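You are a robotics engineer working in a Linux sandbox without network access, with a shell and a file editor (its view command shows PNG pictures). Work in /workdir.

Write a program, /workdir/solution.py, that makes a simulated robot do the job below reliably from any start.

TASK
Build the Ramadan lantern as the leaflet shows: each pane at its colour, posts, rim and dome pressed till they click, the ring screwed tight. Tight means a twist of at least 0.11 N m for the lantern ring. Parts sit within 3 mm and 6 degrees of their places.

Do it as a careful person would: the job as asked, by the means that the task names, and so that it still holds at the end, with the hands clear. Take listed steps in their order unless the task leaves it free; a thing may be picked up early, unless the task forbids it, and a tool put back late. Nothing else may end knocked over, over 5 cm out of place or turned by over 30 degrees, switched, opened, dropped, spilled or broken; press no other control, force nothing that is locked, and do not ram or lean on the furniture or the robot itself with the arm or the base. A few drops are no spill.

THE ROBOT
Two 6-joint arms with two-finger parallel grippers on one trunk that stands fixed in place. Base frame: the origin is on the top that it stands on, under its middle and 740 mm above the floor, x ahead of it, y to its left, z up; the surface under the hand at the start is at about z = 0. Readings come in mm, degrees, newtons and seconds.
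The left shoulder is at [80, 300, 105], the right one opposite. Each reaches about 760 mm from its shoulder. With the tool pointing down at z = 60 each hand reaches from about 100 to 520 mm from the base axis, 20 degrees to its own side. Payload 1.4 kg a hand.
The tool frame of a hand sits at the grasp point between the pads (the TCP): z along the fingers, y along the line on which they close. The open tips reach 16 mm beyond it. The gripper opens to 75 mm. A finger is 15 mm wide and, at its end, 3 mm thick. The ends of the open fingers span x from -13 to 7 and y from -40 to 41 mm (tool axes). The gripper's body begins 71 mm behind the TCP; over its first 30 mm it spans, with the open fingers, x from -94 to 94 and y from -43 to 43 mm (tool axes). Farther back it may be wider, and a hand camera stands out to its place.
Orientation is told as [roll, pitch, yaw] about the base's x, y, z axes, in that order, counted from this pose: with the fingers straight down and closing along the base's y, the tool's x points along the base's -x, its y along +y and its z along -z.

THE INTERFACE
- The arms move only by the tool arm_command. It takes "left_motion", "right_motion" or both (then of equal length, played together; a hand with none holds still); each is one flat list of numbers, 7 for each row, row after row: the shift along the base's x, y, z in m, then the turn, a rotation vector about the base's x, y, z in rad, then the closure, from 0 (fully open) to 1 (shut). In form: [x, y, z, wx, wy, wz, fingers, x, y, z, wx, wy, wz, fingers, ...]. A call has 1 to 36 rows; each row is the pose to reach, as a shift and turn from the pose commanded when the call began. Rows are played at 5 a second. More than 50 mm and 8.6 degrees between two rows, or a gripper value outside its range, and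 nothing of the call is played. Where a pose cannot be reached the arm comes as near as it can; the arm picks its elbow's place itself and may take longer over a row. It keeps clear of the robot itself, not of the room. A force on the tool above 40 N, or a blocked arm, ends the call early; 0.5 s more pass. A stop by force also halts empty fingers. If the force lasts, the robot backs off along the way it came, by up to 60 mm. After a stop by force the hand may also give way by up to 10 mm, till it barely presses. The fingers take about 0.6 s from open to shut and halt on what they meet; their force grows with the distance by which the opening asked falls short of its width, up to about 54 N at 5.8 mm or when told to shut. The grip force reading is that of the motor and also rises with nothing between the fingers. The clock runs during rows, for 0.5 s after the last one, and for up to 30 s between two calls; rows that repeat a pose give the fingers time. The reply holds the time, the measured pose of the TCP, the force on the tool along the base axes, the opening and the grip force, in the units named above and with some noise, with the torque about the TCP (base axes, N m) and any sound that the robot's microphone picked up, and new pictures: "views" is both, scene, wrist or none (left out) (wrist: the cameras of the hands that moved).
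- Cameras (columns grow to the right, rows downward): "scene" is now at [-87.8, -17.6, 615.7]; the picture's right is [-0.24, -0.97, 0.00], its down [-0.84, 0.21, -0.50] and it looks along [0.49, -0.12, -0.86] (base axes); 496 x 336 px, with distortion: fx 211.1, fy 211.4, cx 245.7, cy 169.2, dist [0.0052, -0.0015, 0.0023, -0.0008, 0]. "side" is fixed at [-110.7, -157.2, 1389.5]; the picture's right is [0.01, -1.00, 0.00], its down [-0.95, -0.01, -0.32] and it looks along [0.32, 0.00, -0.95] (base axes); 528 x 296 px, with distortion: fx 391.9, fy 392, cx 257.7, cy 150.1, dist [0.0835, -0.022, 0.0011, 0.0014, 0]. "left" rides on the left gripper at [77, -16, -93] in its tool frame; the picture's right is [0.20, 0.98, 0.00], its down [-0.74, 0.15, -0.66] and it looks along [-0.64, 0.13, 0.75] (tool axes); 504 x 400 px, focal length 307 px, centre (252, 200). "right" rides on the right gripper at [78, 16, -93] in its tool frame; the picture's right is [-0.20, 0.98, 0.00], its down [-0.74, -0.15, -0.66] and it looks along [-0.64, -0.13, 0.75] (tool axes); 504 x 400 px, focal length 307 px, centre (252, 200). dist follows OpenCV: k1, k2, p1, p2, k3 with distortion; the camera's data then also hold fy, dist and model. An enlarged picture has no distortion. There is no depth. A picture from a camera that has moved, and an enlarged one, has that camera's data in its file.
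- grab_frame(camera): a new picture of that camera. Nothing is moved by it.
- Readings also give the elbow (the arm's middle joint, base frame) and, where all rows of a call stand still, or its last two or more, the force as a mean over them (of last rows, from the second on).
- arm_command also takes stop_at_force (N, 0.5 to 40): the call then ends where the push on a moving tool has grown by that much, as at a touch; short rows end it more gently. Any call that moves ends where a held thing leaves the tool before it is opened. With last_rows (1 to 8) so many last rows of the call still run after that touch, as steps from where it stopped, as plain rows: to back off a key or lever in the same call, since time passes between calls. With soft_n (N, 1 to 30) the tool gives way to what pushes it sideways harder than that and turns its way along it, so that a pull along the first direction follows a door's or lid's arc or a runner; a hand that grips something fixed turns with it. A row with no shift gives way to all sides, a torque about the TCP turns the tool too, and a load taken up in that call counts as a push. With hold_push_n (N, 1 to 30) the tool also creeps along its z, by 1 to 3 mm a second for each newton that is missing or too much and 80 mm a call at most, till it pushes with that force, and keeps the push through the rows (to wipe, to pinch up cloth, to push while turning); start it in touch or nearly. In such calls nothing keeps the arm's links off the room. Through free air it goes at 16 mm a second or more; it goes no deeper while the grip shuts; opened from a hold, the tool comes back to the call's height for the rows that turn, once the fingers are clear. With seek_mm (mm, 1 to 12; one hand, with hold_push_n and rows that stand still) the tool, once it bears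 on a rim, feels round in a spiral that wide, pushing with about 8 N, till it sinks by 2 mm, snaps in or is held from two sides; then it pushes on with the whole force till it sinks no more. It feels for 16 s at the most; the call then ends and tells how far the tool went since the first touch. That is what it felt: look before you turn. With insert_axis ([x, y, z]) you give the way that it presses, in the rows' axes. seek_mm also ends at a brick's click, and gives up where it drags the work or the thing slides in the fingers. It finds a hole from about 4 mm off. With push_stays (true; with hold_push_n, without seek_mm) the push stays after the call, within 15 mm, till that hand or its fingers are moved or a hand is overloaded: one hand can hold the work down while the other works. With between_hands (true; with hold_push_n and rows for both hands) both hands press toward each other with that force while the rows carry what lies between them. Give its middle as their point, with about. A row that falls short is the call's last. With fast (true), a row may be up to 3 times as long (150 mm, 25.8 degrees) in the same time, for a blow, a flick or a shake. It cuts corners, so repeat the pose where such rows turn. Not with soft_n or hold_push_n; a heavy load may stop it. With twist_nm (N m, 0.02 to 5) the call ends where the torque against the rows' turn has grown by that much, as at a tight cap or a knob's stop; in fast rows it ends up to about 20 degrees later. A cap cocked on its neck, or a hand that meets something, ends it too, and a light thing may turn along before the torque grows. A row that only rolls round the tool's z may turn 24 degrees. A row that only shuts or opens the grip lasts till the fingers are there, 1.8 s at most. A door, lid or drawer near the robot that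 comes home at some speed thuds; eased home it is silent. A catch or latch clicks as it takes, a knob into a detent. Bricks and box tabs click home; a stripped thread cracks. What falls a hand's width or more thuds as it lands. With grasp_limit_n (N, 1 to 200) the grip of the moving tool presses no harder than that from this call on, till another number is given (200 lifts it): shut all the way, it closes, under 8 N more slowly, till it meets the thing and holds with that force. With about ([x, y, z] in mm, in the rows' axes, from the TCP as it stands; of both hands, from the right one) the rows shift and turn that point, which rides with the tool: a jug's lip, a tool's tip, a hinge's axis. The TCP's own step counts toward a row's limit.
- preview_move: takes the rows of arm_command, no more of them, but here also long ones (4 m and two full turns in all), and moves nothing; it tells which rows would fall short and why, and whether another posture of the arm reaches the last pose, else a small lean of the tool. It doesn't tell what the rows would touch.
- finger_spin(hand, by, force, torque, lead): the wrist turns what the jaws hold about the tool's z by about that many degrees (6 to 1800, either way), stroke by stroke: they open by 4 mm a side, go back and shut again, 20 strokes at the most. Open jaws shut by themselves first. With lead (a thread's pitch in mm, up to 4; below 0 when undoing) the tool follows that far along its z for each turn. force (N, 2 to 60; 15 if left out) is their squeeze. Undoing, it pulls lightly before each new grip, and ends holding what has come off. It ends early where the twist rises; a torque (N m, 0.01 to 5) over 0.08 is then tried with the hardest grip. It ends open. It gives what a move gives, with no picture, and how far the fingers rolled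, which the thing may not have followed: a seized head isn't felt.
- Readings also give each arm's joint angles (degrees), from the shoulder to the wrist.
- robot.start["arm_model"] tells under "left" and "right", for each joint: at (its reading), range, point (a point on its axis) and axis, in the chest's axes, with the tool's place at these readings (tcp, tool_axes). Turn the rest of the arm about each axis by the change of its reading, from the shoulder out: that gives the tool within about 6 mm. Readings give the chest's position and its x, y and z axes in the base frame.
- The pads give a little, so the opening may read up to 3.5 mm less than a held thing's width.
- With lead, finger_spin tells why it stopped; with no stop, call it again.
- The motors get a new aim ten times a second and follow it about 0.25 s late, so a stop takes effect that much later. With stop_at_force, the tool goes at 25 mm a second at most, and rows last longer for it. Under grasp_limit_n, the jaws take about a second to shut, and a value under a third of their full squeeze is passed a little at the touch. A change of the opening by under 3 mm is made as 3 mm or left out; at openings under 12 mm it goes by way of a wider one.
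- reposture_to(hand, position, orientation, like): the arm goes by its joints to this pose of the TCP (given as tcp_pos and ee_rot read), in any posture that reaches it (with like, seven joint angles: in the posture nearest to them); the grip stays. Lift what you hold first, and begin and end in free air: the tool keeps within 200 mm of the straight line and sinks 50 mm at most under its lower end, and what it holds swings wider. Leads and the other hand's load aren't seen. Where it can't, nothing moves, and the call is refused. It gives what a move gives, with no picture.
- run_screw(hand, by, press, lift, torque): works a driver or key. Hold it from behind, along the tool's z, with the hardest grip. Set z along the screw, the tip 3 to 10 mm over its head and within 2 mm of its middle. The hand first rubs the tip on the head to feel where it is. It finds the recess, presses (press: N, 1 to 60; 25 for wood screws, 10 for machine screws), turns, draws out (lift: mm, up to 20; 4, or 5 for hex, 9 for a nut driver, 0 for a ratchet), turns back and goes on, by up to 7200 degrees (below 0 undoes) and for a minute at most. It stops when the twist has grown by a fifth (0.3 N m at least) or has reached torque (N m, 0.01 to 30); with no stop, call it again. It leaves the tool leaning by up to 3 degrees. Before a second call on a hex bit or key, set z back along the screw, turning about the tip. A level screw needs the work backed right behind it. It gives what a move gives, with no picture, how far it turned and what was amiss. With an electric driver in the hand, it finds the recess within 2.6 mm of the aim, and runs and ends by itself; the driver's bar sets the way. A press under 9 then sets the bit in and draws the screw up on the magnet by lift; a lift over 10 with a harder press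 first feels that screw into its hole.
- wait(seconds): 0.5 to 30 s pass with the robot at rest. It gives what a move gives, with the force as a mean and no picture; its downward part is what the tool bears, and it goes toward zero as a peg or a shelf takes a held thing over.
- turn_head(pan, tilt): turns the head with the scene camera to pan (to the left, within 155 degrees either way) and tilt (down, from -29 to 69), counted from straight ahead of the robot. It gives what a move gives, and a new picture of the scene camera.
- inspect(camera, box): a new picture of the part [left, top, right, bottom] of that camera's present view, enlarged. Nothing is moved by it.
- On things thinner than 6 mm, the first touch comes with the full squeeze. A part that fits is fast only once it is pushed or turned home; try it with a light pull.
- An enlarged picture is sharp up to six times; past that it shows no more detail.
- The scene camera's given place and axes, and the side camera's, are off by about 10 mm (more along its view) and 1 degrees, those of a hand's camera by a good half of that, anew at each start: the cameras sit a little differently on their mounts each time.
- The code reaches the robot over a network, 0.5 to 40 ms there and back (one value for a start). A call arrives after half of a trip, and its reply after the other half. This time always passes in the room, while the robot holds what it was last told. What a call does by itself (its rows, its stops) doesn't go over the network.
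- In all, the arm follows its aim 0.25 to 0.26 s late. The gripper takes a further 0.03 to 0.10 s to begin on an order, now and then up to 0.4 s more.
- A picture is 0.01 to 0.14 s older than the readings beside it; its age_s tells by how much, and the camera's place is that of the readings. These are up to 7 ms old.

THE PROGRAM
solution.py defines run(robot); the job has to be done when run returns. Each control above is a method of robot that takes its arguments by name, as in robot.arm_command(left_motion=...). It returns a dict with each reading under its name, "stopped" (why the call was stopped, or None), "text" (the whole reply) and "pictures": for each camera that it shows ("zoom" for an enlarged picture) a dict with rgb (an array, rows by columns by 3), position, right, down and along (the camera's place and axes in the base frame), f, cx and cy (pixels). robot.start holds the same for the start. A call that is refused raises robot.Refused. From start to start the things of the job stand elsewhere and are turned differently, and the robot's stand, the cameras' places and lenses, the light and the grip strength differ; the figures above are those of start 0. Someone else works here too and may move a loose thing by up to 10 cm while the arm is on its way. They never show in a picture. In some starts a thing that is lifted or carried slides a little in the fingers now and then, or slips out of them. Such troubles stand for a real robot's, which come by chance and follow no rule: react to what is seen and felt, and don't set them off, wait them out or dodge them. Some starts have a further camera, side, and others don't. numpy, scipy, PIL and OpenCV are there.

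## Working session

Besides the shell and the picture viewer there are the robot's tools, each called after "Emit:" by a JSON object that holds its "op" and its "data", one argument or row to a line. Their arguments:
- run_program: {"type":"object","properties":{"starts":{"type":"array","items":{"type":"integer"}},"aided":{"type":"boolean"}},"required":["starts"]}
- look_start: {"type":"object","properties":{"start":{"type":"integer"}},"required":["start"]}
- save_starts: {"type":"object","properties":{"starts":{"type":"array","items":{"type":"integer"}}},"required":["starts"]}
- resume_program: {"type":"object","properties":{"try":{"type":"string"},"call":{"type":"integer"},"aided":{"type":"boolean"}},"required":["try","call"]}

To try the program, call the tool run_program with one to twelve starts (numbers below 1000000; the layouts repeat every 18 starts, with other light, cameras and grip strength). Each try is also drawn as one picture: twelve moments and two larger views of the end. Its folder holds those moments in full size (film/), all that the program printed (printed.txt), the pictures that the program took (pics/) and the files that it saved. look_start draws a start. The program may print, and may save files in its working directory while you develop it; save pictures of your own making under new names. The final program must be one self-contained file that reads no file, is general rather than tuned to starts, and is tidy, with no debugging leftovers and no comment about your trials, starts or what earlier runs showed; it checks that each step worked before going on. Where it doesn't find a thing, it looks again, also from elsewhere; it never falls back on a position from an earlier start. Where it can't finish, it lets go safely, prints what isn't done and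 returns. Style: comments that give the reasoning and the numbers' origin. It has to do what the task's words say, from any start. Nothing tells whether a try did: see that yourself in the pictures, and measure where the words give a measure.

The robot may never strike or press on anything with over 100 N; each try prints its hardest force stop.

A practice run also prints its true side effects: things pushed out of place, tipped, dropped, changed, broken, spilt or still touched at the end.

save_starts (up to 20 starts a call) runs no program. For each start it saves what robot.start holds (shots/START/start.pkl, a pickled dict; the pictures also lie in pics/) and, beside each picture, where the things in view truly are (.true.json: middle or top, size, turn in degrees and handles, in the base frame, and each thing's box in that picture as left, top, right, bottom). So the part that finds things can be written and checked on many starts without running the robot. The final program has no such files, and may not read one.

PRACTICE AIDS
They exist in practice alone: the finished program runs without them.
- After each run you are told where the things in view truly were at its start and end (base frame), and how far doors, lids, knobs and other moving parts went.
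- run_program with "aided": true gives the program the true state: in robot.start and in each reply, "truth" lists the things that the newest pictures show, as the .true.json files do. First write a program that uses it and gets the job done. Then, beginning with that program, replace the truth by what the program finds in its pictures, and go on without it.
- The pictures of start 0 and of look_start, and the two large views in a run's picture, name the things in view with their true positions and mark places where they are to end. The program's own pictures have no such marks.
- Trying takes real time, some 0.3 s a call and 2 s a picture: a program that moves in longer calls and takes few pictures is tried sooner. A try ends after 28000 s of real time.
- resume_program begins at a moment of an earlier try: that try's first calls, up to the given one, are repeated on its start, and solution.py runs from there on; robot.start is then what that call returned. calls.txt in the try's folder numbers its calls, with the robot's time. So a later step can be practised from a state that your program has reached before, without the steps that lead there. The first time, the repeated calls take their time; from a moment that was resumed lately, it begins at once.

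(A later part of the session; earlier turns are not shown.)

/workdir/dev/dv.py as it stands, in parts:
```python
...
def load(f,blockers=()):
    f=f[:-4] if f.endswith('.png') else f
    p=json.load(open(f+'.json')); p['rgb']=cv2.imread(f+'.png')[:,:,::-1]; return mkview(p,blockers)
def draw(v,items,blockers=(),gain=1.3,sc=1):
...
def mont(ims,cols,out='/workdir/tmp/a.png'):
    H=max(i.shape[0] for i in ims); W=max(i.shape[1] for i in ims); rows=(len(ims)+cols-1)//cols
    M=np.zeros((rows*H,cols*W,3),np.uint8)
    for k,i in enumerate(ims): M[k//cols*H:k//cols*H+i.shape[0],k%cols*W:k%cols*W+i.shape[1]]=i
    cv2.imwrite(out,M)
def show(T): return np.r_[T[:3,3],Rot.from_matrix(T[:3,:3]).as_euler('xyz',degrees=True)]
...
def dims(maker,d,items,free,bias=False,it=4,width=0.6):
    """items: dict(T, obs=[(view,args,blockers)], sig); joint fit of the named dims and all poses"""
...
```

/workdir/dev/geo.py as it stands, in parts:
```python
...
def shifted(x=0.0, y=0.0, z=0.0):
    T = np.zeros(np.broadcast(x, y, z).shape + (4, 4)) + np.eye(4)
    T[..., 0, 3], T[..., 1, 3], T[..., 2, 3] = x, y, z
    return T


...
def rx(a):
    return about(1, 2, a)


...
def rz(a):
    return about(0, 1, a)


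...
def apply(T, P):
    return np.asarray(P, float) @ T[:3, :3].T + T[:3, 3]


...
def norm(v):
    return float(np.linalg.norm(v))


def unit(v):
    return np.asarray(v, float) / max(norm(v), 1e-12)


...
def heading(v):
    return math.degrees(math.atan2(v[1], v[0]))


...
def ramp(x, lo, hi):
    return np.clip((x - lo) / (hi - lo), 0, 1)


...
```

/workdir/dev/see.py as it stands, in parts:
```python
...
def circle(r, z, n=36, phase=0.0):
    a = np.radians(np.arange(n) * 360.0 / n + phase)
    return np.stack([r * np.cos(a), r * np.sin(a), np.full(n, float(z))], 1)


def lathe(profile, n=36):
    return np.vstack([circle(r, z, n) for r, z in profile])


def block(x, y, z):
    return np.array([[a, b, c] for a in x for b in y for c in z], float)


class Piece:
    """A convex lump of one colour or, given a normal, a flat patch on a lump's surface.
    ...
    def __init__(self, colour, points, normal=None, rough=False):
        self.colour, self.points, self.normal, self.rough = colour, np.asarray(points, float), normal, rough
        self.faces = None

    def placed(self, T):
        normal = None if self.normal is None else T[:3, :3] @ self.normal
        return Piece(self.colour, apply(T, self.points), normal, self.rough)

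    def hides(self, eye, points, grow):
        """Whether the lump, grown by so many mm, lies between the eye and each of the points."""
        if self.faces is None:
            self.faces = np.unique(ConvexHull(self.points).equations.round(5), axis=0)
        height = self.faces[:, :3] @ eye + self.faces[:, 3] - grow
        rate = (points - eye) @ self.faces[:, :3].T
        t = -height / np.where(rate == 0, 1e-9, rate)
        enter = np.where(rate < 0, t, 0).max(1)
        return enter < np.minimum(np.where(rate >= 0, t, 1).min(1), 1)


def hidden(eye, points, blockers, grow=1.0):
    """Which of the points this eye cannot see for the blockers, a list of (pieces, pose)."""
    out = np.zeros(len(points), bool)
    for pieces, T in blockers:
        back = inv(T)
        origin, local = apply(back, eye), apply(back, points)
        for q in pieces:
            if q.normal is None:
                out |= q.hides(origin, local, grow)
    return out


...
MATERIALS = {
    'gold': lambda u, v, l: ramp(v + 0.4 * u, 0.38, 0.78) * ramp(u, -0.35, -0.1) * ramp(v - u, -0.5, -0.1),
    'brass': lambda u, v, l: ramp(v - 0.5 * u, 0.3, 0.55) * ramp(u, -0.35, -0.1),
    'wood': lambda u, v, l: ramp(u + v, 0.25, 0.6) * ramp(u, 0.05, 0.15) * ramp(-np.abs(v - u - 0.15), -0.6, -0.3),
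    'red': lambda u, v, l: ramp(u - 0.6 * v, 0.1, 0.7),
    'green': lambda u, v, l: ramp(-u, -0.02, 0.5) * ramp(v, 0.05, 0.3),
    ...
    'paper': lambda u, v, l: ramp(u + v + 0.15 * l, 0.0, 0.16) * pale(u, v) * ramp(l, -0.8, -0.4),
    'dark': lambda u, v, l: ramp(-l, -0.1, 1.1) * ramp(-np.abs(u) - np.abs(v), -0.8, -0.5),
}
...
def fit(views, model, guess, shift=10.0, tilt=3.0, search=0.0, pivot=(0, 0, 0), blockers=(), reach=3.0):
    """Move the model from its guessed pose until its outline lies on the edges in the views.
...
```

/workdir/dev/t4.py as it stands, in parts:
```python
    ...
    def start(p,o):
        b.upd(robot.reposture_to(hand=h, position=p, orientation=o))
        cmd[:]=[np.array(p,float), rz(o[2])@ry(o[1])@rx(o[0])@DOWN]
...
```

```bash
cd /workdir; cat dev/body.py dev/parts.py dev/dv.py dev/x1.py
```

```text
# ---------------------------------------------------------------- the robot's own shape
# Measured in its pictures, in tool axes. A finger is a right-angled plate: its straight edge faces the
# camera at x = 7, its end is 12 mm wide at z = 16, and its far edge slopes away at about 45 degrees.

TIP = 16.0
FULL_OPENING = 75.0
CAMERA = {'left': np.array([77.0, -16.0, -93.0]), 'right': np.array([78.0, 16.0, -93.0])}


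@functools.lru_cache(200)
def hand_model(opening):
    end = [(7, 0, TIP), (7, 2.8, TIP), (-4.6, 0, TIP), (-4.6, 2, TIP)]
    pad = [(7, 0, -7.7), (7, 6.85, -7.7), (-20.6, 0, -3), (-20.6, 2, -3)]
    neck = [(7, 2.4, -30), (7, 14, -30), (-46, 2.4, -30), (-46, 3, -30)]
    root = [(7, 3, -52), (7, 34, -52), (-92, 3, -42), (-92, 20, -52)]
    model = [Piece('dark', [(x, side * (y + opening / 2 + 0.1), z) for x, y, z in points], rough=rough)
             for side in (1, -1) for points, rough in ((end + pad, False), (pad + neck, False), (neck + root, True))]
    return model + [Piece('dark', block((-95, 12), (-43, 43), (-85, -48)), rough=True)]


# The rest of the arm as boxes for the pictures, and as balls (x, y, z, radius) for keeping clear.
LINK_BOXES = [[Piece(None, block(*size), rough=True) for size in sizes] for sizes in (
    [((-60, 65), (-60, 60), (-105, 45))],
    [((-42, 42), (-48, 48), (-40, UPPER + 40))],
    [((-105, 40), (-58, 58), (-45, 90)), ((-100, -20), (-42, 42), (0, FORE + 40))],
    [((-82, 35), (-38, 38), (-30, 112))],
    [],
    [((-76, -12), (-32, 32), (-190, -85))])]
LINK_BALLS = [np.array(balls, float) for balls in (
    [(0, 0, -60, 58), (10, 0, 0, 60)],
    [(0, 0, z, 42) for z in (55, 110, 165, 215)],
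    [(0, 0, 0, 58), (-55, 0, 35, 56)] + [(-60, 0, z, 42) for z in (95, 145, 195, 245)],
    [(-45, 0, 30, 36), (-47, 0, 76, 38), (0, 0, 45, 34)])]


@functools.lru_cache(200)
def hand_balls(hand, opening):
    balls = []
    for z, thick, far in ((14.5, 3, -6), (10, 3.8, -10), (4.5, 4.8, -15), (-2, 6, -21), (-10, 8, -28),
                          (-20, 11, -37), (-31, 15, -52), (-44, 24, -92)):
        r = thick / 2
        balls += [(x, side * (opening / 2 + r), z, r) for x in np.linspace(7 - r, far + r, 5) for side in (1, -1)]
    balls += [(x, y, -68, 17) for x in (-78, -54, -30, -5) for y in (-26, 0, 26)]
    balls += [(x, y, -55, 5) for x in (-90, -66, -42, -18, 7) for y in (-38, 38)]
    balls += [(x, y, -55, 5) for x in (-90, 7) for y in (-19, 0, 19)]
    balls += [(-44, 0, z, 32) for z in (-105, -135, -165)]
    y = CAMERA[hand][1]
    return np.array(balls + [(5, y / 4, -112, 13), (30, y / 2, -110, 13), (55, y, -107, 13), (85, y, -102, 24)])


def arm_blockers(hand, q, opening):
    frames = links(hand, q)
    return list(zip(LINK_BOXES, frames)) + [(hand_model(round(opening)), frames[5])]


def arm_balls(hand, q, opening, load=None):
    """Centres (postures x balls x 3) and radii of the arm, the hand and, last, what it holds."""
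    frames = links(hand, np.atleast_2d(q))
    tool = hand_balls(hand, round(opening))
    sets = LINK_BALLS + [tool if load is None else np.vstack([tool, load])]
    centres = [b[:, :3] @ np.swapaxes(T[:, :3, :3], 1, 2) + T[:, None, :3, 3]
               for b, T in zip(sets, frames[:4] + frames[5:])]
    return np.concatenate(centres, 1), np.concatenate([b[:, 3] for b in sets])




def base_model(colours=('red', 'green', 'blue') * 2, d=None):
    d = d or {}
    g = lambda k, v: d.get(k, v)
    top, step = g('top', 30.0), g('step', 16.0)
    model = [Piece('gold', lathe([(g('r0', 77.0), 0), (g('r0', 77.0), g('band', 3.0)), (g('r1', 72.0), step)], 6)),
             Piece('gold', lathe([(g('r2', 69.4), step), (g('r2', 69.4), top)], 6))]
    for k, colour in enumerate(colours):
        R = rz(60 * k + 30)[:3, :3]
        w, a, b, z = g('mw', 17.7), g('ma', 52.4), g('mb', 60.3), g('mz', 30.1)
        model.append(Piece(colour, block((a, b), (-w, w), (z,)) @ R.T, Z))
        model.append(Piece(colour, block((b,), (-w, w), (g('mlow', 18.0), z)) @ R.T, R[:, 0]))
    return model
# offline helpers
import json, pickle, glob, sys, os, time
for _f in ('geo','see','body','parts'): exec(compile(open(f'/workdir/dev/{_f}.py').read(),_f,'exec'))
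np.set_printoptions(precision=2,suppress=True,linewidth=170)
def camT(p): return pose(Rot.from_matrix(np.array([p['right'],p['down'],p['along']],float).T).as_matrix(),p['position'])
def mkview(p,blockers=()):
    v=View(p,camT(p),blockers); v.raw=p['rgb']; return v
def load(f,blockers=()):
    f=f[:-4] if f.endswith('.png') else f
    p=json.load(open(f+'.json')); p['rgb']=cv2.imread(f+'.png')[:,:,::-1]; return mkview(p,blockers)
def draw(v,items,blockers=(),gain=1.3,sc=1):
    im=np.clip(getattr(v,'raw',v.rgb)[:,:,::-1]*gain,0,255).astype(np.uint8).copy()
    if sc!=1: im=cv2.resize(im,None,fx=sc,fy=sc,interpolation=cv2.INTER_CUBIC)
    for model,T in items:
        X,n,c=outline(v,model,T,blockers)
        if not len(X): continue
        uv=v.project(apply(T,X)); off,cl=find_edges(v,uv,n,c,3); kk=v.f/max(60,np.median(v.depth(apply(T,X))))
        for p,o,k in zip(uv,off,cl):
            cv2.circle(im,tuple(np.round(((p+0.5)*sc-0.5)*8).astype(int)),6,(0,255,0) if k>0.17 and abs(o)<max(1.2,.4*kk) else (255,0,255),-1,cv2.LINE_AA,3)
    return im
def mont(ims,cols,out='/workdir/tmp/a.png'):
    H=max(i.shape[0] for i in ims); W=max(i.shape[1] for i in ims); rows=(len(ims)+cols-1)//cols
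    M=np.zeros((rows*H,cols*W,3),np.uint8)
    for k,i in enumerate(ims): M[k//cols*H:k//cols*H+i.shape[0],k%cols*W:k%cols*W+i.shape[1]]=i
    cv2.imwrite(out,M)
def show(T): return np.r_[T[:3,3],Rot.from_matrix(T[:3,:3]).as_euler('xyz',degrees=True)]
def readT(r,h):
    a=r[h+'_ee_rot']; return shifted(*r[h+'_tcp_pos'])@rz(a[2])@ry(a[1])@rx(a[0])@DOWN
def dims(maker,d,items,free,bias=False,it=4,width=0.6):
    """items: dict(T, obs=[(view,args,blockers)], sig); joint fit of the named dims and all poses"""
    src=open('/workdir/dev/see.py').read(); i=src.index('def outline'); j=src.index('def find_edges')
    src=src[i:j].replace('def outline','def outline2').replace('q.points[i]','q.ext[i]').replace('q.points[j]','q.ext[j]').replace('np.zeros((0, 3))','np.zeros((0,NX))')
    ns=dict(globals()); ns['NX']=3+3*len(free); exec(src,ns); d=dict(d); bi=0.0
    for item in items: item.setdefault('T0',item['T'])
    for rnd in range(it):
        m=len(free)+1; H=np.eye(m)*0.05; g=np.zeros(m); H[-1,-1]=0.05 if bias else 1e9; back=[]; rs=[]; cache={}
        for item in items:
            T=item['T']; S=item.get('sig',(15,5)); As=[];Bs=[];ws=[];os_=[]
            for v,args,bl in item['obs']:
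                if args not in cache:
                    M=maker(d,*args); Ms=[maker({**d,k:d[k]+0.01},*args) for k in free]
                    for n,q in enumerate(M): q.ext=np.hstack([q.points]+[(mm[n].points-q.points)/0.01 for mm in Ms])
                    cache[args]=M
                k=v.f/v.depth(T[:3,3])
                E,n,c=ns['outline2'](v,cache[args],T,bl,3.0)
                if len(E)<5: continue
                Xp=E[:,:3]; P=apply(T,Xp); uv=v.project(P); off,cl=find_edges(v,uv,n,c,max(3,k*width*2)); off=off-bi
                dd=(P-v.o)@v.R; dP=v.f/dd[:,2:]*(np.c_[n,-np.sum(n*dd[:,:2],1)/dd[:,2]]@v.R.T)@T[:3,:3]
                As.append(np.c_[dP,np.cross(Xp,dP)]); Bs.append(np.c_[np.einsum('nkj,nj->nk',E[:,3:].reshape(len(E),-1,3),dP),np.ones(len(E))])
                ws.append(ramp(cl,0.12,0.4)/(1+(off/max(0.8,width*k))**2)**2); os_.append(off); rs.append(off[cl>0.3])
            if not As: back.append(None); continue
            A=np.vstack(As);Bm=np.vstack(Bs);w=np.concatenate(ws);off=np.concatenate(os_)
            s=np.r_[np.broadcast_to(S[0],3),np.radians(np.broadcast_to(S[1],3))]; x0=sixes(inv(item['T0'])@T); x0[3:]=np.radians(x0[3:])
            AA=np.linalg.inv(A.T@(A*w[:,None])+np.diag(s**-2.)); AB=A.T@(Bm*w[:,None]); Ar=A.T@(w*off)-x0/s**2
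            H+=Bm.T@(Bm*w[:,None])-AB.T@AA@AB; g+=Bm.T@(w*off)-AB.T@AA@Ar; back.append((AA,AB,Ar))
        dx=np.linalg.solve(H,g)
        for k,e in zip(free,dx): d[k]+=e
        bi+=dx[-1]
        for item,b in zip(items,back):
            if b: x=b[0]@(b[2]-b[1]@dx); item['T']=item['T']@pose(turn(x[3:]),x[:3])
    print({k:round(float(d[k]),2) for k in free},'bias %.2f'%bi,'mad %.2f'%np.median(np.abs(np.concatenate(rs))),'sd',np.sqrt(np.diag(np.linalg.inv(H)))[:-1])
    return d

import pickle, time
np.set_printoptions(precision=2,suppress=True,linewidth=190)
CAMP = {'left': np.array([77, -16, -93.0]), 'right': np.array([78, 16, -93.0])}
def readT(r,h):
    a=r[h+'_ee_rot']; return shifted(*r[h+'_tcp_pos'])@rz(a[2])@ry(a[1])@rx(a[0])@DOWN
class XArm:
    def __init__(s,robot,h,log):
        s.r=robot; s.h=h; s.aim=readT(robot.start,h); s.T=s.aim.copy(); s.q=ik(h,s.T); s.g=0.0; s.log=log
    def play(s,Q,tag='',**kw):
        Ts=fk(s.h,np.array(Q)); r=None
        for k in range(0,len(Ts),20):
            rows=[]
            for T in Ts[k:k+20]: rows+=list((T[:3,3]-s.aim[:3,3])/1000)+list(turn_between(s.aim,T))+[s.g]
            r=s.r.arm_command(**{s.h+'_motion':[float(x) for x in rows]},**(kw if k+20>=len(Ts) else {}))
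            s.T=readT(r,s.h); s.q=ik(s.h,s.T); s.aim=Ts[k:k+20][-1] if not r['stopped'] else s.T
            if r['stopped']: print('STOP',r['stopped']); break
        s.last=r
        s.log.append(dict(h=s.h,tag=tag,cmd=ik(s.h,s.aim),q=s.q,r={k:v for k,v in r.items() if k!='truth'},truth=r.get('truth')))
        return r
    def go(s,q,tag='',**kw):
        q0=ik(s.h,s.aim); n=1
        while True:
            Q=q0+(q-q0)*np.linspace(0,1,n+1)[:,None]; T=fk(s.h,Q)
            if all(norm(T[i+1,:3,3]-T[i,:3,3])<40 and norm(turn_between(T[i],T[i+1]))<0.13 for i in range(n)): break
            n+=1
        return s.play(Q[1:],tag,**kw)
def zoom(robot,cam,c,P,half):
    d=np.array(P)-c['position']; z=d@c['along']
    u=c['cx']+c['f']*(d@c['right'])/z; v=c['cy']+c['f']*(d@c['down'])/z
    H,W=c['rgb'].shape[:2]
    w=min(max(half*c['f']/z,W/12),W/2); hh=w*H/W
    u=np.clip(u,w,W-w); v=np.clip(v,hh,H-hh)
    return robot.inspect(camera=cam,box=[int(u-w),int(v-hh),int(u+w),int(v+hh)])['pictures']['zoom']
```

```bash
cd /workdir; cat tmp/an5.py; cat dev/t9.py; cat tmp/m.py; ls runs/006_start12/pics | head -80; ls shots/0 shots/0/pics; python3 -c "
import json;d=json.load(open('shots/0/pics/000_scene.true.json'));print(json.dumps(d)[:3500])"
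```

```text
exec(open('dev/dv.py').read())
out=pickle.load(open('tmp/cal2.pkl','rb'))
def grav(h,q):
    L=links(h,q); g=np.array([0,0,-9.81e-3])
    ms=[(1,1.2,apply(L[1],(0,0,170))),(2,0.9,apply(L[2],(-50,0,140))),(3,0.45,apply(L[3],(0,0,60))),(5,0.9,apply(L[5],(-35,0,-110)))]
    ax=[L[0][:3,2]]+[f[:3,1] for f in L[1:4]]+[L[4][:3,0],L[4][:3,2]]; pt=[f[:3,3] for f in L[:5]]+[L[4][:3,3]]
    return np.array([sum(ax[j]@np.cross(p-pt[j],m*g) for k,m,p in ms if k>=j) for j in range(6)])
for key,(G,cols,D) in out.items():
    h=key[1]; D=[e for e in D if e['share']>0.6]
    C0=inv(D[0]['T'])@D[0]['cam']
    for e in D: e['tau']=grav(h,e['q']); e['rel']=inv(e['cam'])@e['fit']; e['W']=np.linalg.cholesky(np.linalg.inv(e['cov']*0.3+np.diag([.3,.3,.3,.001,.001,.001])**2)).T
    def res(x,raw=False,use=(1,1,1)):
        r=[]
        for e in D:
            s=1 if e['tag']=='plus' else -1
            q=e['q']+x[:6]-use[0]*s*x[6:12]+use[1]*x[12:18]*e['tau']
            rel=e['rel'].copy(); rel[:3,3]*=1+x[27]*use[2]
            P=fk(h,q)@C0@small(x[18:24])@rel
            dd=sixes(inv(P)@G@shifted(x[24],x[25])@rz(x[26]))
            r.append(dd if raw else e['W']@np.r_[dd[:3],np.radians(dd[3:])])
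        return np.array(r) if raw else np.r_[np.ravel(r),x/np.r_[[1.5]*6,[.3]*6,[.1,.1,.1,.5,.5,.5],[6]*3,[1]*3,.4,.4,.4,.05]]
    for use in ((1,1,1),(1,0,1),(0,0,1)):
        s=least_squares(res,np.zeros(28),kwargs=dict(use=use)); x=s.x
        print(key,use,'rms',res(x,True,use).std(0),'scale %.4f'%x[27])
        if use==(1,1,1): print('   off',x[:6],'play',x[6:12],'flex',x[12:18],'\n   mount',x[18:24],x[24:27],'tau',np.mean([e['tau'] for e in D],0))

def run(robot):
    log=[]; A={h:XArm(robot,h,[]) for h in SIDE}
    def keep(cam,p,tag): log.append(dict(cam=cam,pic=p,tag=tag,q={h:A[h].q for h in A},width={h:75*(1-A[h].g) for h in A}))
    for h in SIDE: keep(h,robot.start['pictures'][h],'start')
    r=robot.turn_head(pan=0,tilt=52); keep('scene',r['pictures']['scene'],'full')
    def tiles():
        for v in (70,150):
            for u in (35,165,295):
                keep('scene',robot.inspect(camera='scene',box=[u,v,u+165,v+110])['pictures']['zoom'],'tile')
    tiles()
    for h in SIDE:
        a=A[h]; s=SIDE[h]
        P=[(290,290,0),(290,290,40),(200,300,65),(300,200,-25),(250,120,-55),(170,130,-85)]
        if h=='right': P=[(280,290,0),(270,440,15),(190,480,50),(280,200,-25),(230,110,-55),(170,130,-85)]
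        for i,(x,y,hd) in enumerate(P):
            q=ik(h,shifted(x,s*y,190)@rz(s*hd)@ry(-8)@DOWN)
            r=a.go(q,views='wrist')
            if h in r['pictures']: keep(h,r['pictures'][h],'sweep')
            if i==0:
                keep(h,robot.inspect(camera=h,box=[126,60,378,260])['pictures']['zoom'],'fing')
                a.g=0.75; a.play([q]*4)
                keep(h,robot.inspect(camera=h,box=[176,90,328,211])['pictures']['zoom'],'fing'); log[-1]['width'][h]=a.last[h+'_width']
                a.g=0
        a.go(ik(h,shifted(220,s*300,230)@ry(-25)@DOWN))
    keep('scene',robot.inspect(camera='scene',box=[124,60,372,228])['pictures']['zoom'],'mid')
    pickle.dump(log,open('log.pkl','wb'))
    robot.turn_head(pan=150,tilt=-20)
import sys, cv2, numpy as np
# usage: m.py out cols scale files...
out=sys.argv[1]; cols=int(sys.argv[2]); sc=float(sys.argv[3]); fs=sys.argv[4:]
ims=[cv2.imread(f) for f in fs]
ims=[cv2.resize(i,None,fx=sc,fy=sc,interpolation=cv2.INTER_CUBIC if sc>1 else cv2.INTER_AREA) for i in ims]
H=max(i.shape[0] for i in ims); W=max(i.shape[1] for i in ims)
rows=(len(ims)+cols-1)//cols
M=np.zeros((rows*H,cols*W,3),np.uint8)
for k,(i,f) in enumerate(zip(ims,fs)):
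    cv2.putText(i,f.split('/')[-1][:-4],(3,14),0,0.45,(0,255,255),1)
    M[k//cols*H:k//cols*H+i.shape[0],k%cols*W:k%cols*W+i.shape[1]]=i
cv2.imwrite(out,M)
000_left.json
000_left.png
000_right.json
000_right.png
000_scene.json
000_scene.png
000_side.json
000_side.png
001_zoom.json
001_zoom.png
003_left.json
003_left.png
004_zoom.json
004_zoom.png
005_left.json
005_left.png
006_zoom.json
006_zoom.png
007_zoom.json
007_zoom.png
010_left.json
010_left.png
011_zoom.json
011_zoom.png
012_zoom.json
012_zoom.png
013_zoom.json
013_zoom.png
014_left.json
014_left.png
015_zoom.json
015_zoom.png
016_zoom.json
016_zoom.png
017_left.json
017_left.png
019_zoom.json
019_zoom.png
021_right.json
021_right.png
022_zoom.json
022_zoom.png
023_right.json
023_right.png
024_zoom.json
024_zoom.png
025_right.json
025_right.png
027_zoom.json
027_zoom.png
028_right.json
028_right.png
029_zoom.json
029_zoom.png
shots/0:
pics
start.pkl

shots/0/pics:
000_left.json
000_left.png
000_left.true.json
000_right.json
000_right.png
000_right.true.json
000_scene.json
000_scene.png
000_scene.true.json
000_side.json
000_side.png
000_side.true.json
{"time_s": 0.0, "things": [{"name": "lantern base", "centre": [305.0, -109.0, 19.0], "size": [154.0, 133.0, 38.0], "yaw": -88.0, "tilt": 0, "foot_top_z": [0.0, 38.0], "box": [224, 140, 266, 179]}, {"name": "lantern candle", "centre": [269.0, 176.0, 29.0], "size": [22.0, 22.0, 58.0], "yaw": -149.0, "tilt": 0, "foot_top_z": [0.0, 58.0], "box": [154, 177, 168, 191]}, {"name": "red pane", "centre": [491.0, 302.0, 56.0], "size": [42.0, 4.0, 102.0], "yaw": -7.0, "tilt": 2, "foot_top_z": [5.0, 107.0], "box": [110, 119, 126, 145]}, {"name": "green pane", "centre": [481.0, 223.0, 56.0], "size": [42.0, 4.0, 102.0], "yaw": -7.0, "tilt": 2, "foot_top_z": [5.0, 107.0], "box": [135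, 117, 147, 142]}, {"name": "blue pane", "centre": [472.0, 143.0, 56.0], "size": [42.0, 4.0, 102.0], "yaw": -7.0, "tilt": 2, "foot_top_z": [5.0, 107.0], "box": [159, 114, 169, 140]}, {"name": "red pane", "centre": [486.0, 262.0, 56.0], "size": [42.0, 4.0, 102.0], "yaw": -7.0, "tilt": 2, "foot_top_z": [5.0, 107.0], "box": [123, 118, 136, 143]}, {"name": "green pane", "centre": [477.0, 183.0, 56.0], "size": [42.0, 4.0, 102.0], "yaw": -7.0, "tilt": 2, "foot_top_z": [5.0, 107.0], "box": [147, 116, 159, 141]}, {"name": "blue pane", "centre": [467.0, 104.0, 56.0], "size": [42.0, 4.0, 102.0], "yaw": -7.0, "tilt": 2, "foot_top_z": [5.0, 107.0], "box": [172, 113, 180, 139]}, {"name": "lantern crown", "centre": [304.0, -291.0, 6.0], "size": [34.0, 34.0, 12.0], "yaw": 144.0, "tilt": 0, "foot_top_z": [0.0, 12.0], "box": [290, 145, 300, 154]}, {"name": "lantern post", "centre": [453.0, 40.0, 54.0], "size": [11.0, 11.0, 98.0], "yaw": -90.0, "tilt": 0, "foot_top_z": [5.0, 103.0], "box": [191, 118, 198, 134]}, {"name": "lantern post", "centre": [453.0, 0.0, 54.0], "size": [11.0, 11.0, 98.0], "yaw": -90.0, "tilt": 0, "foot_top_z": [5.0, 103.0], "box": [203, 116, 210, 131]}, {"name": "lantern post", "centre": [453.0, -40.0, 54.0], "size": [11.0, 11.0, 98.0], "yaw": -90.0, "tilt": 0, "foot_top_z": [5.0, 103.0], "box": [215, 113, 219, 130]}, {"name": "lantern post", "centre": [453.0, -80.0, 54.0], "size": [11.0, 11.0, 98.0], "yaw": -90.0, "tilt": 0, "foot_top_z": [5.0, 103.0], "box": [225, 111, 230, 127]}, {"name": "lantern post", "centre": [453.0, -120.0, 54.0], "size": [11.0, 11.0, 98.0], "yaw": -90.0, "tilt": 0, "foot_top_z": [5.0, 103.0], "box": [237, 109, 241, 126]}, {"name": "lantern post", "centre": [453.0, -160.0, 54.0], "size": [11.0, 11.0, 98.0], "yaw": -90.0, "tilt": 0, "foot_top_z":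 [5.0, 103.0], "box": [247, 107, 251, 123]}, {"name": "lantern rim", "centre": [195.0, 69.0, 8.0], "size": [138.0, 120.0, 16.0], "yaw": 10.0, "tilt": 0, "foot_top_z": [0.0, 16.0], "box": [178, 182, 221, 220]}]}
```

View /workdir/start0/pics/000_scene.png

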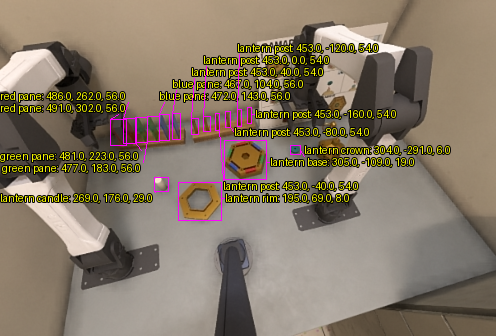

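```bash
cd /workdir; python3 tmp/m.py tmp/a.png 4 0.75 runs/006_start12/pics/0{04,06,07,11,12,13,15,16,19,22,24,27}_zoom.png; python3 tmp/m.py tmp/b.png 3 1 runs/006_start12/pics/0{01,29}_zoom.png runs/006_start12/pics/0{21,23,25,28}_right.png; python3 -c "
import cv2
print(cv2.imread('tmp/a.png').shape)"
```

```text
(900, 1512, 3)
```

View /workdir/tmp/a.png

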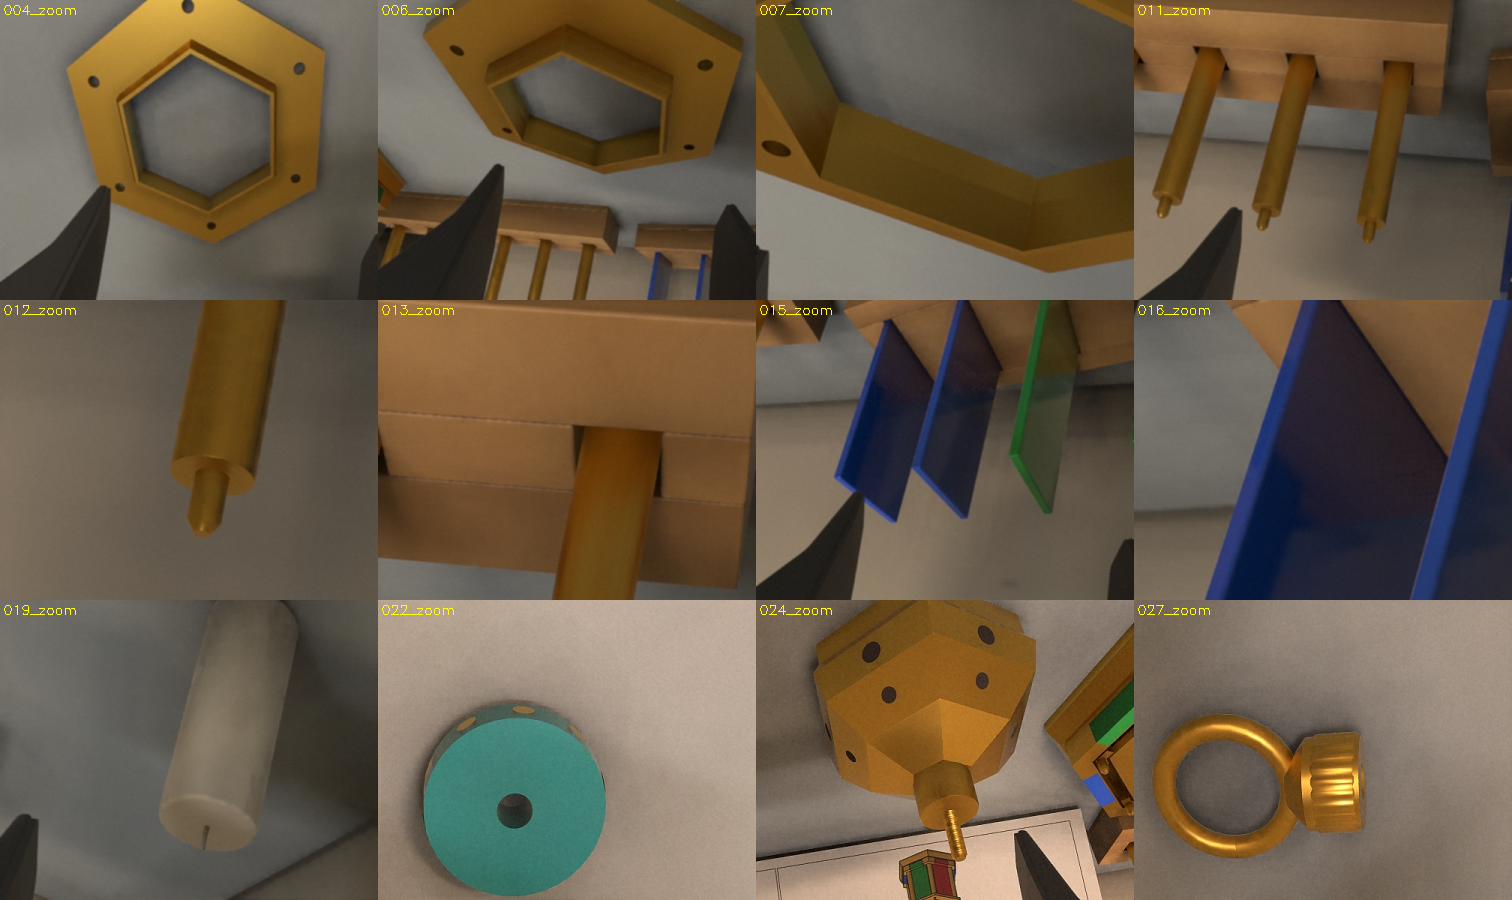

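View /workdir/tmp/b.png

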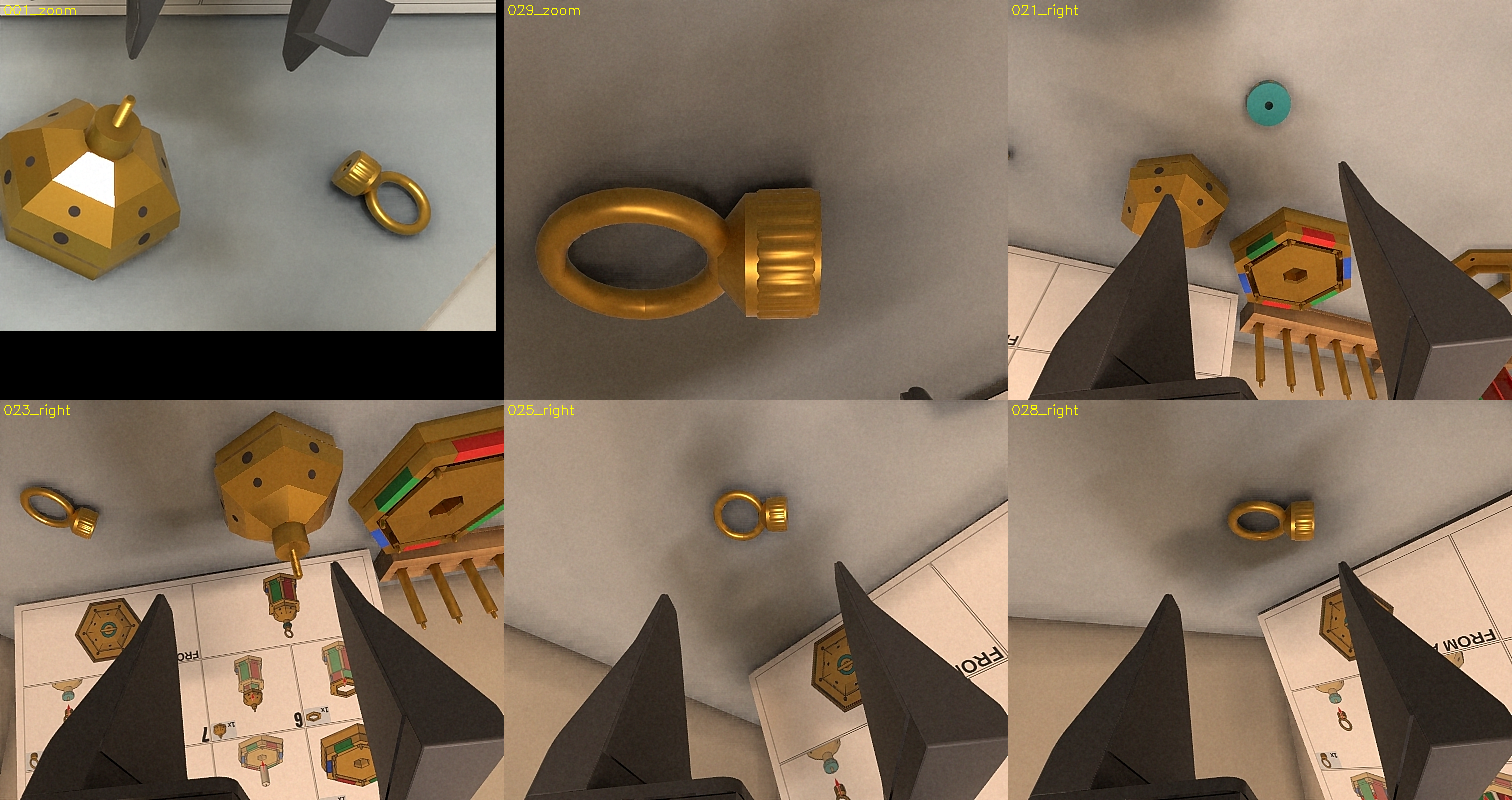

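```bash
cd /workdir; python3 - <<'E'
import json,glob
seen={}
for f in sorted(glob.glob('shots/*/pics/*.true.json')):
    for t in json.load(open(f))['things']:
        k=(t['name'],tuple(t['size']),tuple(t['foot_top_z']),t['tilt'])
        seen.setdefault(k,[]).append(f.split('/')[1]+f.split('_')[1][0])
for k,v in seen.items(): print(k,len(v),v[:8])
E
cat runs/006_start12/calls.txt | cut -c1-150 | head -40; ls runs/006_start12
```

```text
('lantern base', (154.0, 133.0, 38.0), (0.0, 38.0), 0) 72 ['0l', '0r', '0s', '0s', '1l', '1r', '1s', '1s']
('lantern candle', (22.0, 22.0, 58.0), (0.0, 58.0), 0) 72 ['0l', '0r', '0s', '0s', '1l', '1r', '1s', '1s']
('red pane', (42.0, 4.0, 102.0), (5.0, 107.0), 2) 144 ['0l', '0l', '0r', '0r', '0s', '0s', '0s', '0s']
('green pane', (42.0, 4.0, 102.0), (5.0, 107.0), 2) 144 ['0l', '0l', '0r', '0r', '0s', '0s', '0s', '0s']
('blue pane', (42.0, 4.0, 102.0), (5.0, 107.0), 2) 144 ['0l', '0l', '0r', '0r', '0s', '0s', '0s', '0s']
('lantern crown', (34.0, 34.0, 12.0), (0.0, 12.0), 0) 72 ['0l', '0r', '0s', '0s', '1l', '1r', '1s', '1s']
('lantern post', (11.0, 11.0, 98.0), (5.0, 103.0), 0) 432 ['0l', '0l', '0l', '0l', '0l', '0l', '0r', '0r']
('lantern rim', (138.0, 120.0, 16.0), (0.0, 16.0), 0) 72 ['0l', '0r', '0s', '0s', '1l', '1r', '1s', '1s']
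1 0.0 s inspect
2 1.2 s arm_command
3 2.7 s arm_command
4 2.7 s inspect
5 4.2 s arm_command
6 4.2 s inspect
7 4.2 s inspect
8 5.8 s arm_command
9 7.3 s arm_command
10 7.3 s inspect
11 7.3 s inspect
12 7.3 s inspect
13 8.9 s arm_command
14 8.9 s inspect
15 8.9 s inspect
16 11.0 s arm_command
17 11.0 s inspect
18 12.0 s arm_command
19 13.5 s arm_command
20 13.5 s inspect
21 15.2 s arm_command
22 15.2 s inspect
23 17.0 s arm_command
24 17.0 s inspect
25 18.3 s arm_command
26 18.3 s inspect
calls.txt
film
film.png
pics
printed.txt
solution.py
```

```bash
cd /workdir; python3 - <<'E'
import pickle
s=pickle.load(open('shots/0/start.pkl','rb'))
for k,v in s.items():
    if k not in('pictures','text','arm_model'): print(k,v)
print({k:v for k,v in s['pictures']['left'].items() if k!='rgb'})
L=pickle.load(open('runs/014_start3/log.pkl','rb'))
for e in L[2:5]+L[9:12]: print(e['cam'],e['tag'],e['pic']['rgb'].shape,{k:v for k,v in e['pic'].items() if k in('f','cx','cy','fy','dist')})
b,l=pickle.load(open('runs/012_start0/log.pkl','rb'))
print(l[3].keys()); r=l[3].get('r',{}); print(r.keys()); print(r.get('text'))
E
grep -rhi -o "sound[^\"]\{0,80\}" runs/*/printed.txt | sort | uniq -c | head
```

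```text
stopped None
time 0.0
left_tcp_pos [397.0, 294.6, 120.7]
left_ee_rot [-0.5, 0.7, 0.1]
left_contact_force [0.1, 0.1, -0.8]
left_ft_torque [0.01, 0.02, 0.01]
left_width 75.0
left_gripper_force 0.1
left_joint angles [0.5, 25.2, 0.0, 74.8, 80.7, 89.4, 0.7]
left_elbow [192.0, 299.2, 343.9]
right_tcp_pos [307.0, -295.6, 125.5]
right_ee_rot [0.5, 0.8, -0.1]
right_contact_force [0.0, 0.9, 0.8]
right_ft_torque [-0.05, 0.0, 0.0]
right_width 75.0
right_gripper_force 0.1
right_joint angles [0.6, 4.8, 0.0, 99.7, 76.3, 89.5, 0.6]
right_elbow [101.8, -299.9, 368.0]
chest position [-0.2, -0.0, 105.0]
chest axes [[1.0, 0.0, 0.0], [0.0, 1.0, 0.0], [0.0, 0.0, 1.0]]
head pan, tilt [-13.7, 59.9]
{'position': array([321.5, 279.1, 215. ]), 'right': array([-0.2047,  0.9788, -0.006 ]), 'down': array([0.7459, 0.1598, 0.6466]), 'along': array([ 0.6338,  0.1279, -0.7628]), 'f': 306.7, 'cx': 252.0, 'cy': 200.0, 'age_s': 0.027}
scene full (336, 496, 3) {'f': 248.9, 'cx': 245.7, 'cy': 169.2, 'fy': 249.3, 'dist': array([ 0.0052, -0.0015,  0.0023, -0.0008,  0.    ])}
scene tile (331, 496, 3) {'f': 748.4, 'cx': 632.2, 'cy': 298.3}
scene tile (331, 496, 3) {'f': 747.8, 'cx': 242.1, 'cy': 298.3}
left sweep (400, 504, 3) {'f': 306.7, 'cx': 252.0, 'cy': 200.0}
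left fing (400, 504, 3) {'f': 613.3, 'cx': 252.0, 'cy': 280.0}
left fing (400, 504, 3) {'f': 1013.8, 'cx': 252.0, 'cy': 363.6}
dict_keys(['h', 'tag', 'cmd', 'q', 'r', 'truth'])
dict_keys(['stopped', 'text', 'time', 'left_tcp_pos', 'left_ee_rot', 'left_contact_force', 'left_mean force', 'left_ft_torque', 'left_width', 'left_gripper_force', 'left_joint angles', 'left_elbow', 'right_tcp_pos', 'right_ee_rot', 'right_contact_force', 'right_mean force', 'right_ft_torque', 'right_width', 'right_gripper_force', 'right_joint angles', 'right_elbow', "right joints allow a turn about the tool's z of", 'chest position', 'chest axes', 'head pan, tilt', 'pictures'])
time: 5.4
left_tcp_pos: [397.0, 294.4, 120.7]
left_ee_rot: [-0.6, 0.7, 0.1]
left_contact_force: [-0.1, 0.4, -0.4]
left_mean force: [0.13, 0.01, -0.09]
left_ft_torque: [-0.04, 0.01, 0.0]
left_width: 75.0
left_gripper_force: 0.0
left_joint angles: [0.5, 25.2, 0.0, 74.8, 80.7, 89.4, 0.7]
left_elbow: [192.0, 299.2, 343.9]
right_tcp_pos: [280.7, -278.6, 218.1]
right_ee_rot: [0.3, -24.4, -0.1]
right_contact_force: [0.8, -0.3, 0.5]
right_mean force: [0.37, -0.12, 0.34]
right_ft_torque: [0.01, -0.01, 0.01]
right_width: 10.9
right_gripper_force: 0.1
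right_joint angles: [6.2, -19.6, 0.0, 99.6, 75.6, 92.3, 5.8]
right_elbow: [-7.9, -306.9, 354.1]
right joints allow a turn about the tool's z of: [120.0, -130.0]
chest position: [-0.2, -0.0, 105.0]
chest axes: [[1.0, 0.0, 0.0], [0.0, 1.0, 0.0], [0.0, 0.0, 1.0]]
head pan, tilt: [-13.7, 59.9]
```

```bash
cd /workdir; cat > dev/makers.py <<'E'
# dev only: parametrised models for measuring
def wall_segments(colour, outer, inner, z0, z1):
    return [Piece(colour, np.vstack([circle(r, z, 6, 60 * k)[:2] for r in (outer, inner) for z in (z0, z1)])) for k in range(6)]

def m_rim(d):
    model = wall_segments('gold', d['R'], d['ri'], 0, d['t']) + wall_segments('gold', d['rc'], d['ri'], d['t'], 16)
    return model + [Piece('gap', circle(d['hole'], d['t'], 12) + c, Z) for c in circle(d['rp'], 0, 6)]
D_rim = dict(R=69.3, ri=37, rc=40, t=6, hole=2.8, rp=55.4)

def m_dome(d):
    prof = [(d['r1'], d['z1']), (d['r2'], d['z2']), (d['r3'], d['z3']), (d['r4'], d['z4'])]
    model = [Piece('gold', lathe([(d['r0'], 0), (d['r0'], d['z1'])], 6)), Piece('gold', lathe(prof, 6)),
             Piece('gold', lathe([(d['rk'], d['z4']), (d['rk'], d['zk'])])),
             Piece('gold', lathe([(d['rs'], d['zk']), (d['rs'], 96.5), (d['rs'] - 1, 98)], 16))]
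    for (ra, za), (rb, zb), s, f in ((prof[0], prof[1], d['s1'], d['f1']), (prof[1], prof[2], d['s2'], d['f2'])):
        a, b = np.array([ra * 0.866, 0, za]), np.array([rb * 0.866, 0, zb]); up = unit(b - a); n = np.cross(Y, up)
        dot = Piece('gap', circle(s, 0.1, 12) @ np.array([Y, up, n]) + a + f * (b - a), n)
        model += [dot.placed(rz(30 + 60 * k)) for k in range(6)]
    return model
D_dome = dict(r0=44, r1=46, z1=10, r2=50, z2=26, r3=36, z3=46, r4=14, z4=60, rk=12, zk=74, rs=3, s1=3.5, f1=.5, s2=2.8, f2=.5)

def m_ring(d):
    tube = apply(shifted(d['R']) @ rx(90), circle(d['r'], 0, 12))
    arc = Piece('gold', np.vstack([tube, apply(rz(15), tube)]))
    return [Piece('gold', lathe([(d['rn'], 0), (d['rn'], d['h']), (d['rc'], d['hc'])], 24))] + \
        [arc.placed(shifted(z=d['zl']) @ rx(90) @ rz(15 * k)) for k in range(24)]
D_ring = dict(R=14.5, r=2.6, rn=11, h=13, rc=4, hc=17, zl=32)

def m_crown(d):
    return [Piece('teal', lathe([(17, 0), (17, 12)])), Piece('bore', circle(d['hole'], 12, 16), Z)]

def m_post(d):
    return [Piece('brass', lathe([(5.5, 0), (5.5, d['h'])], 16)), Piece('brass', lathe([(d['r'], d['h']), (d['r'], d['hp']), (d['rt'], 98)], 12))]
D_post = dict(h=88, r=2.3, hp=96, rt=0.8)

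def m_pane(d, colour):
    return [Piece(colour, block((-21, 21), (-2, 2), (0, 102)))]

def m_candle(d):
    return [Piece('wax', lathe([(11, 0), (11, d['h'])]))]

def m_rack(d):
    return [Piece('wood', block((-d['w'], d['w']), (-d['l'], d['l']), (0, d['h'])))]

def m_pane_rack(d):
    return m_rack(d) + [Piece(c, block((-21, 21), (y - 2, y + 2), (d['h'], 107)), rough=True) for y, c in zip(range(100, -101, -40), ['red'] * 2 + ['green'] * 2 + ['blue'] * 2)]

def m_post_rack(d):
    return m_rack(d) + [q.placed(shifted(0, y, 5)) for y in range(100, -101, -40) for q in m_post(D_post)]

def m_base(d, colours=('blue', 'red', 'green') * 2):
    model = [Piece('gold', lathe([(75.6, 0), (75.6, 5.2), (71.8, 16)], 6)), Piece('gold', lathe([(69.4, 16), (69.4, 30)], 6))]
    for k, colour in enumerate(colours):
        model += [q.placed(rz(60 * k + 30)) for q in (Piece(colour, block((52.05, 60.3), (-17.5, 17.5), (30.3,)), Z), Piece(colour, block((60.3,), (-17.5, 17.5), (18.5, 30.3)), X))]
    return model
E
python3 - <<'E'
import re
s=open('/workdir/dev/see.py').read()
s=s.replace("""    'dark': lambda""","""    'gap': lambda u, v, l: 1 - MATERIALS['gold'](u, v, l),
    'bore': lambda u, v, l: 1 - MATERIALS['teal'](u, v, l) * ramp(l, -1.0, -0.4),
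    'dark': lambda""")
old=s[s.index("    def hides(self"):s.index("def hidden")]
new='''    @functools.cached_property
    def faces(self):
        return np.unique(ConvexHull(self.points).equations.round(5), axis=0)

    def hides(self, eye, points, grow):
        """Whether the lump, grown by so many mm, lies between the eye and each of the points."""
        height = self.faces[:, :3] @ eye + self.faces[:, 3] - grow
        rate = (points - eye) @ self.faces[:, :3].T
        t = -height / np.where(rate == 0, 1e-9, rate)
        enter = np.where(rate < 0, t, 0).max(1)
        return enter < np.minimum(np.where(rate >= 0, t, 1).min(1), 1)

    def gap(self, points):
        """How far the points are from the lump at least."""
        return np.maximum((points @ self.faces[:, :3].T + self.faces[:, 3]).max(1), box_gap(points, self.points))


def box_gap(points, cloud):
    beyond = np.maximum(cloud.min(0) - points, points - cloud.max(0))
    return np.linalg.norm(np.maximum(beyond, 0), axis=-1) + np.minimum(beyond.max(-1), 0)


'''
s=s.replace(old,new).replace("        self.faces = None\n","")
open('/workdir/dev/see.py','w').write(s)
E
sed -i "s/for _f in ('geo','see','body','parts')/for _f in ('geo','see','body','makers')/" dev/dv.py
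cat > tmp/g1.py <<'E'
exec(open('dev/dv.py').read())
P='runs/006_start12/pics/'
def hit(v,uv,z):
    d=v.R@np.r_[(np.array(uv)-v.c)/v.f,1]; return v.o+d*(z-v.o[2])/d[2]
ims=[]
def tryfit(v,model,p,yaws,pre=np.eye(4),**k):
    F=max((fit([v],model,shifted(*p)@rz(a)@pre,15,6,search=15,reach=5,**k) for a in yaws),key=lambda F:F.count)
    F=fit([v],model,F.T,10,4,reach=3,**k); print(show(F.T),F.share,F.count); return F.T
v=load(P+'024_zoom'); p=hit(v,(228,110),20); p[2]=0
T1=tryfit(v,m_dome(D_dome),p,range(0,60,15)); 
v2=load(P+'001_zoom'); p=hit(v2,(88,190),20); p[2]=0
T2=tryfit(v2,m_dome(D_dome),p,range(0,60,15))
items=[dict(T=T1,obs=[(v,(),[])]),dict(T=T2,obs=[(v2,(),[])])]
d=dims(m_dome,D_dome,items,list(D_dome),it=8,width=2); d=dims(m_dome,d,items,list(D_dome),it=5,width=0.6)
ims+=[draw(v,[(m_dome(d),items[0]['T'])]),draw(v2,[(m_dome(d),items[1]['T'])])]
v=load(P+'027_zoom'); v2=load(P+'029_zoom'); items=[]
for w,a,b in ((v,(305,243),(120,247)),(v2,(318,254),(130,254))):
    a=hit(w,a,11); b=hit(w,b,11); T=tryfit(w,m_ring(D_ring),a,[heading(b-a)],rz(-90)@rx(-90)); items.append(dict(T=T,obs=[(w,(),[])],sig=((15,2,15),5)))
d=dims(m_ring,D_ring,items,list(D_ring),it=8,width=1)
ims+=[draw(i['obs'][0][0],[(m_ring(d),i['T'])]) for i in items]
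items=[]
for n,uv in (('004',(263,155)),('006',(265,110))):
    w=load(P+n+'_zoom'); p=hit(w,uv,6); p[2]=0; items.append(dict(T=tryfit(w,m_rim(D_rim),p,range(0,60,15)),obs=[(w,(),[])]))
d=dims(m_rim,D_rim,items,['ri','rc','t','hole','rp'],it=8,width=1)
ims+=[draw(i['obs'][0][0],[(m_rim(d),i['T'])]) for i in items]
mont(ims,3)
E
python3 tmp/g1.py
```

```text
[ 290.68 -269.51    6.58   -1.31    4.12   62.61] 0.31475409836065577 96
[ 292.34 -241.56   -1.48    5.96   10.33   -1.49] 0.335 67
{'r0': 45.79, 'r1': 47.77, 'z1': 2.99, 'r2': 48.35, 'z2': 30.69, 'r3': 38.18, 'z3': 45.15, 'r4': 14.9, 'z4': 61.41, 'rk': 11.67, 'zk': 77.63, 'rs': 2.81, 's1': 1.27, 'f1': 0.46, 's2': 3.01, 'f2': 0.8} bias -0.00 mad 0.94 sd [0.3  0.18 0.29 0.16 0.27 0.28 0.37 3.68 2.55 0.07 0.16 0.06 0.18 0.01 0.04 0.02]
{'r0': 49.08, 'r1': 49.47, 'z1': 0.53, 'r2': 48.68, 'z2': 31.98, 'r3': 36.66, 'z3': 45.58, 'r4': 14.54, 'z4': 60.9, 'rk': 11.98, 'zk': 76.76, 'rs': 2.89, 's1': 1.19, 'f1': 0.39, 's2': 3.07, 'f2': 0.64} bias -0.00 mad 0.28 sd [0.31 0.18 0.27 0.17 0.28 0.57 0.58 3.68 2.55 0.08 0.18 0.06 0.22 0.01 0.04 0.03]
[ 293.4  -411.25   29.69  -99.05    0.17  145.59] 0.8095238095238095 255
[ 292.31 -410.73   20.51  -98.63    3.21  146.75] 0.7377049180327869 225
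{'R': 14.6, 'r': 2.63, 'rn': 10.36, 'h': 10.46, 'rc': 4.1, 'hc': 16.87, 'zl': 29.48} bias 0.00 mad 0.44 sd [0.14 0.03 0.1  0.13 0.18 0.19 0.29]
[292.02 145.01   0.64   0.88  -0.01 -14.98] 0.45558086560364464 200
[292.6  145.91  -2.82  -0.2   -3.93  46.83] 0.4714285714285714 165
{'ri': 40.5, 'rc': 40.26, 't': 6.05, 'hole': 2.61, 'rp': 56.29} bias 0.00 mad 0.23 sd [0.07 0.04 0.09 0.04 0.06]
```

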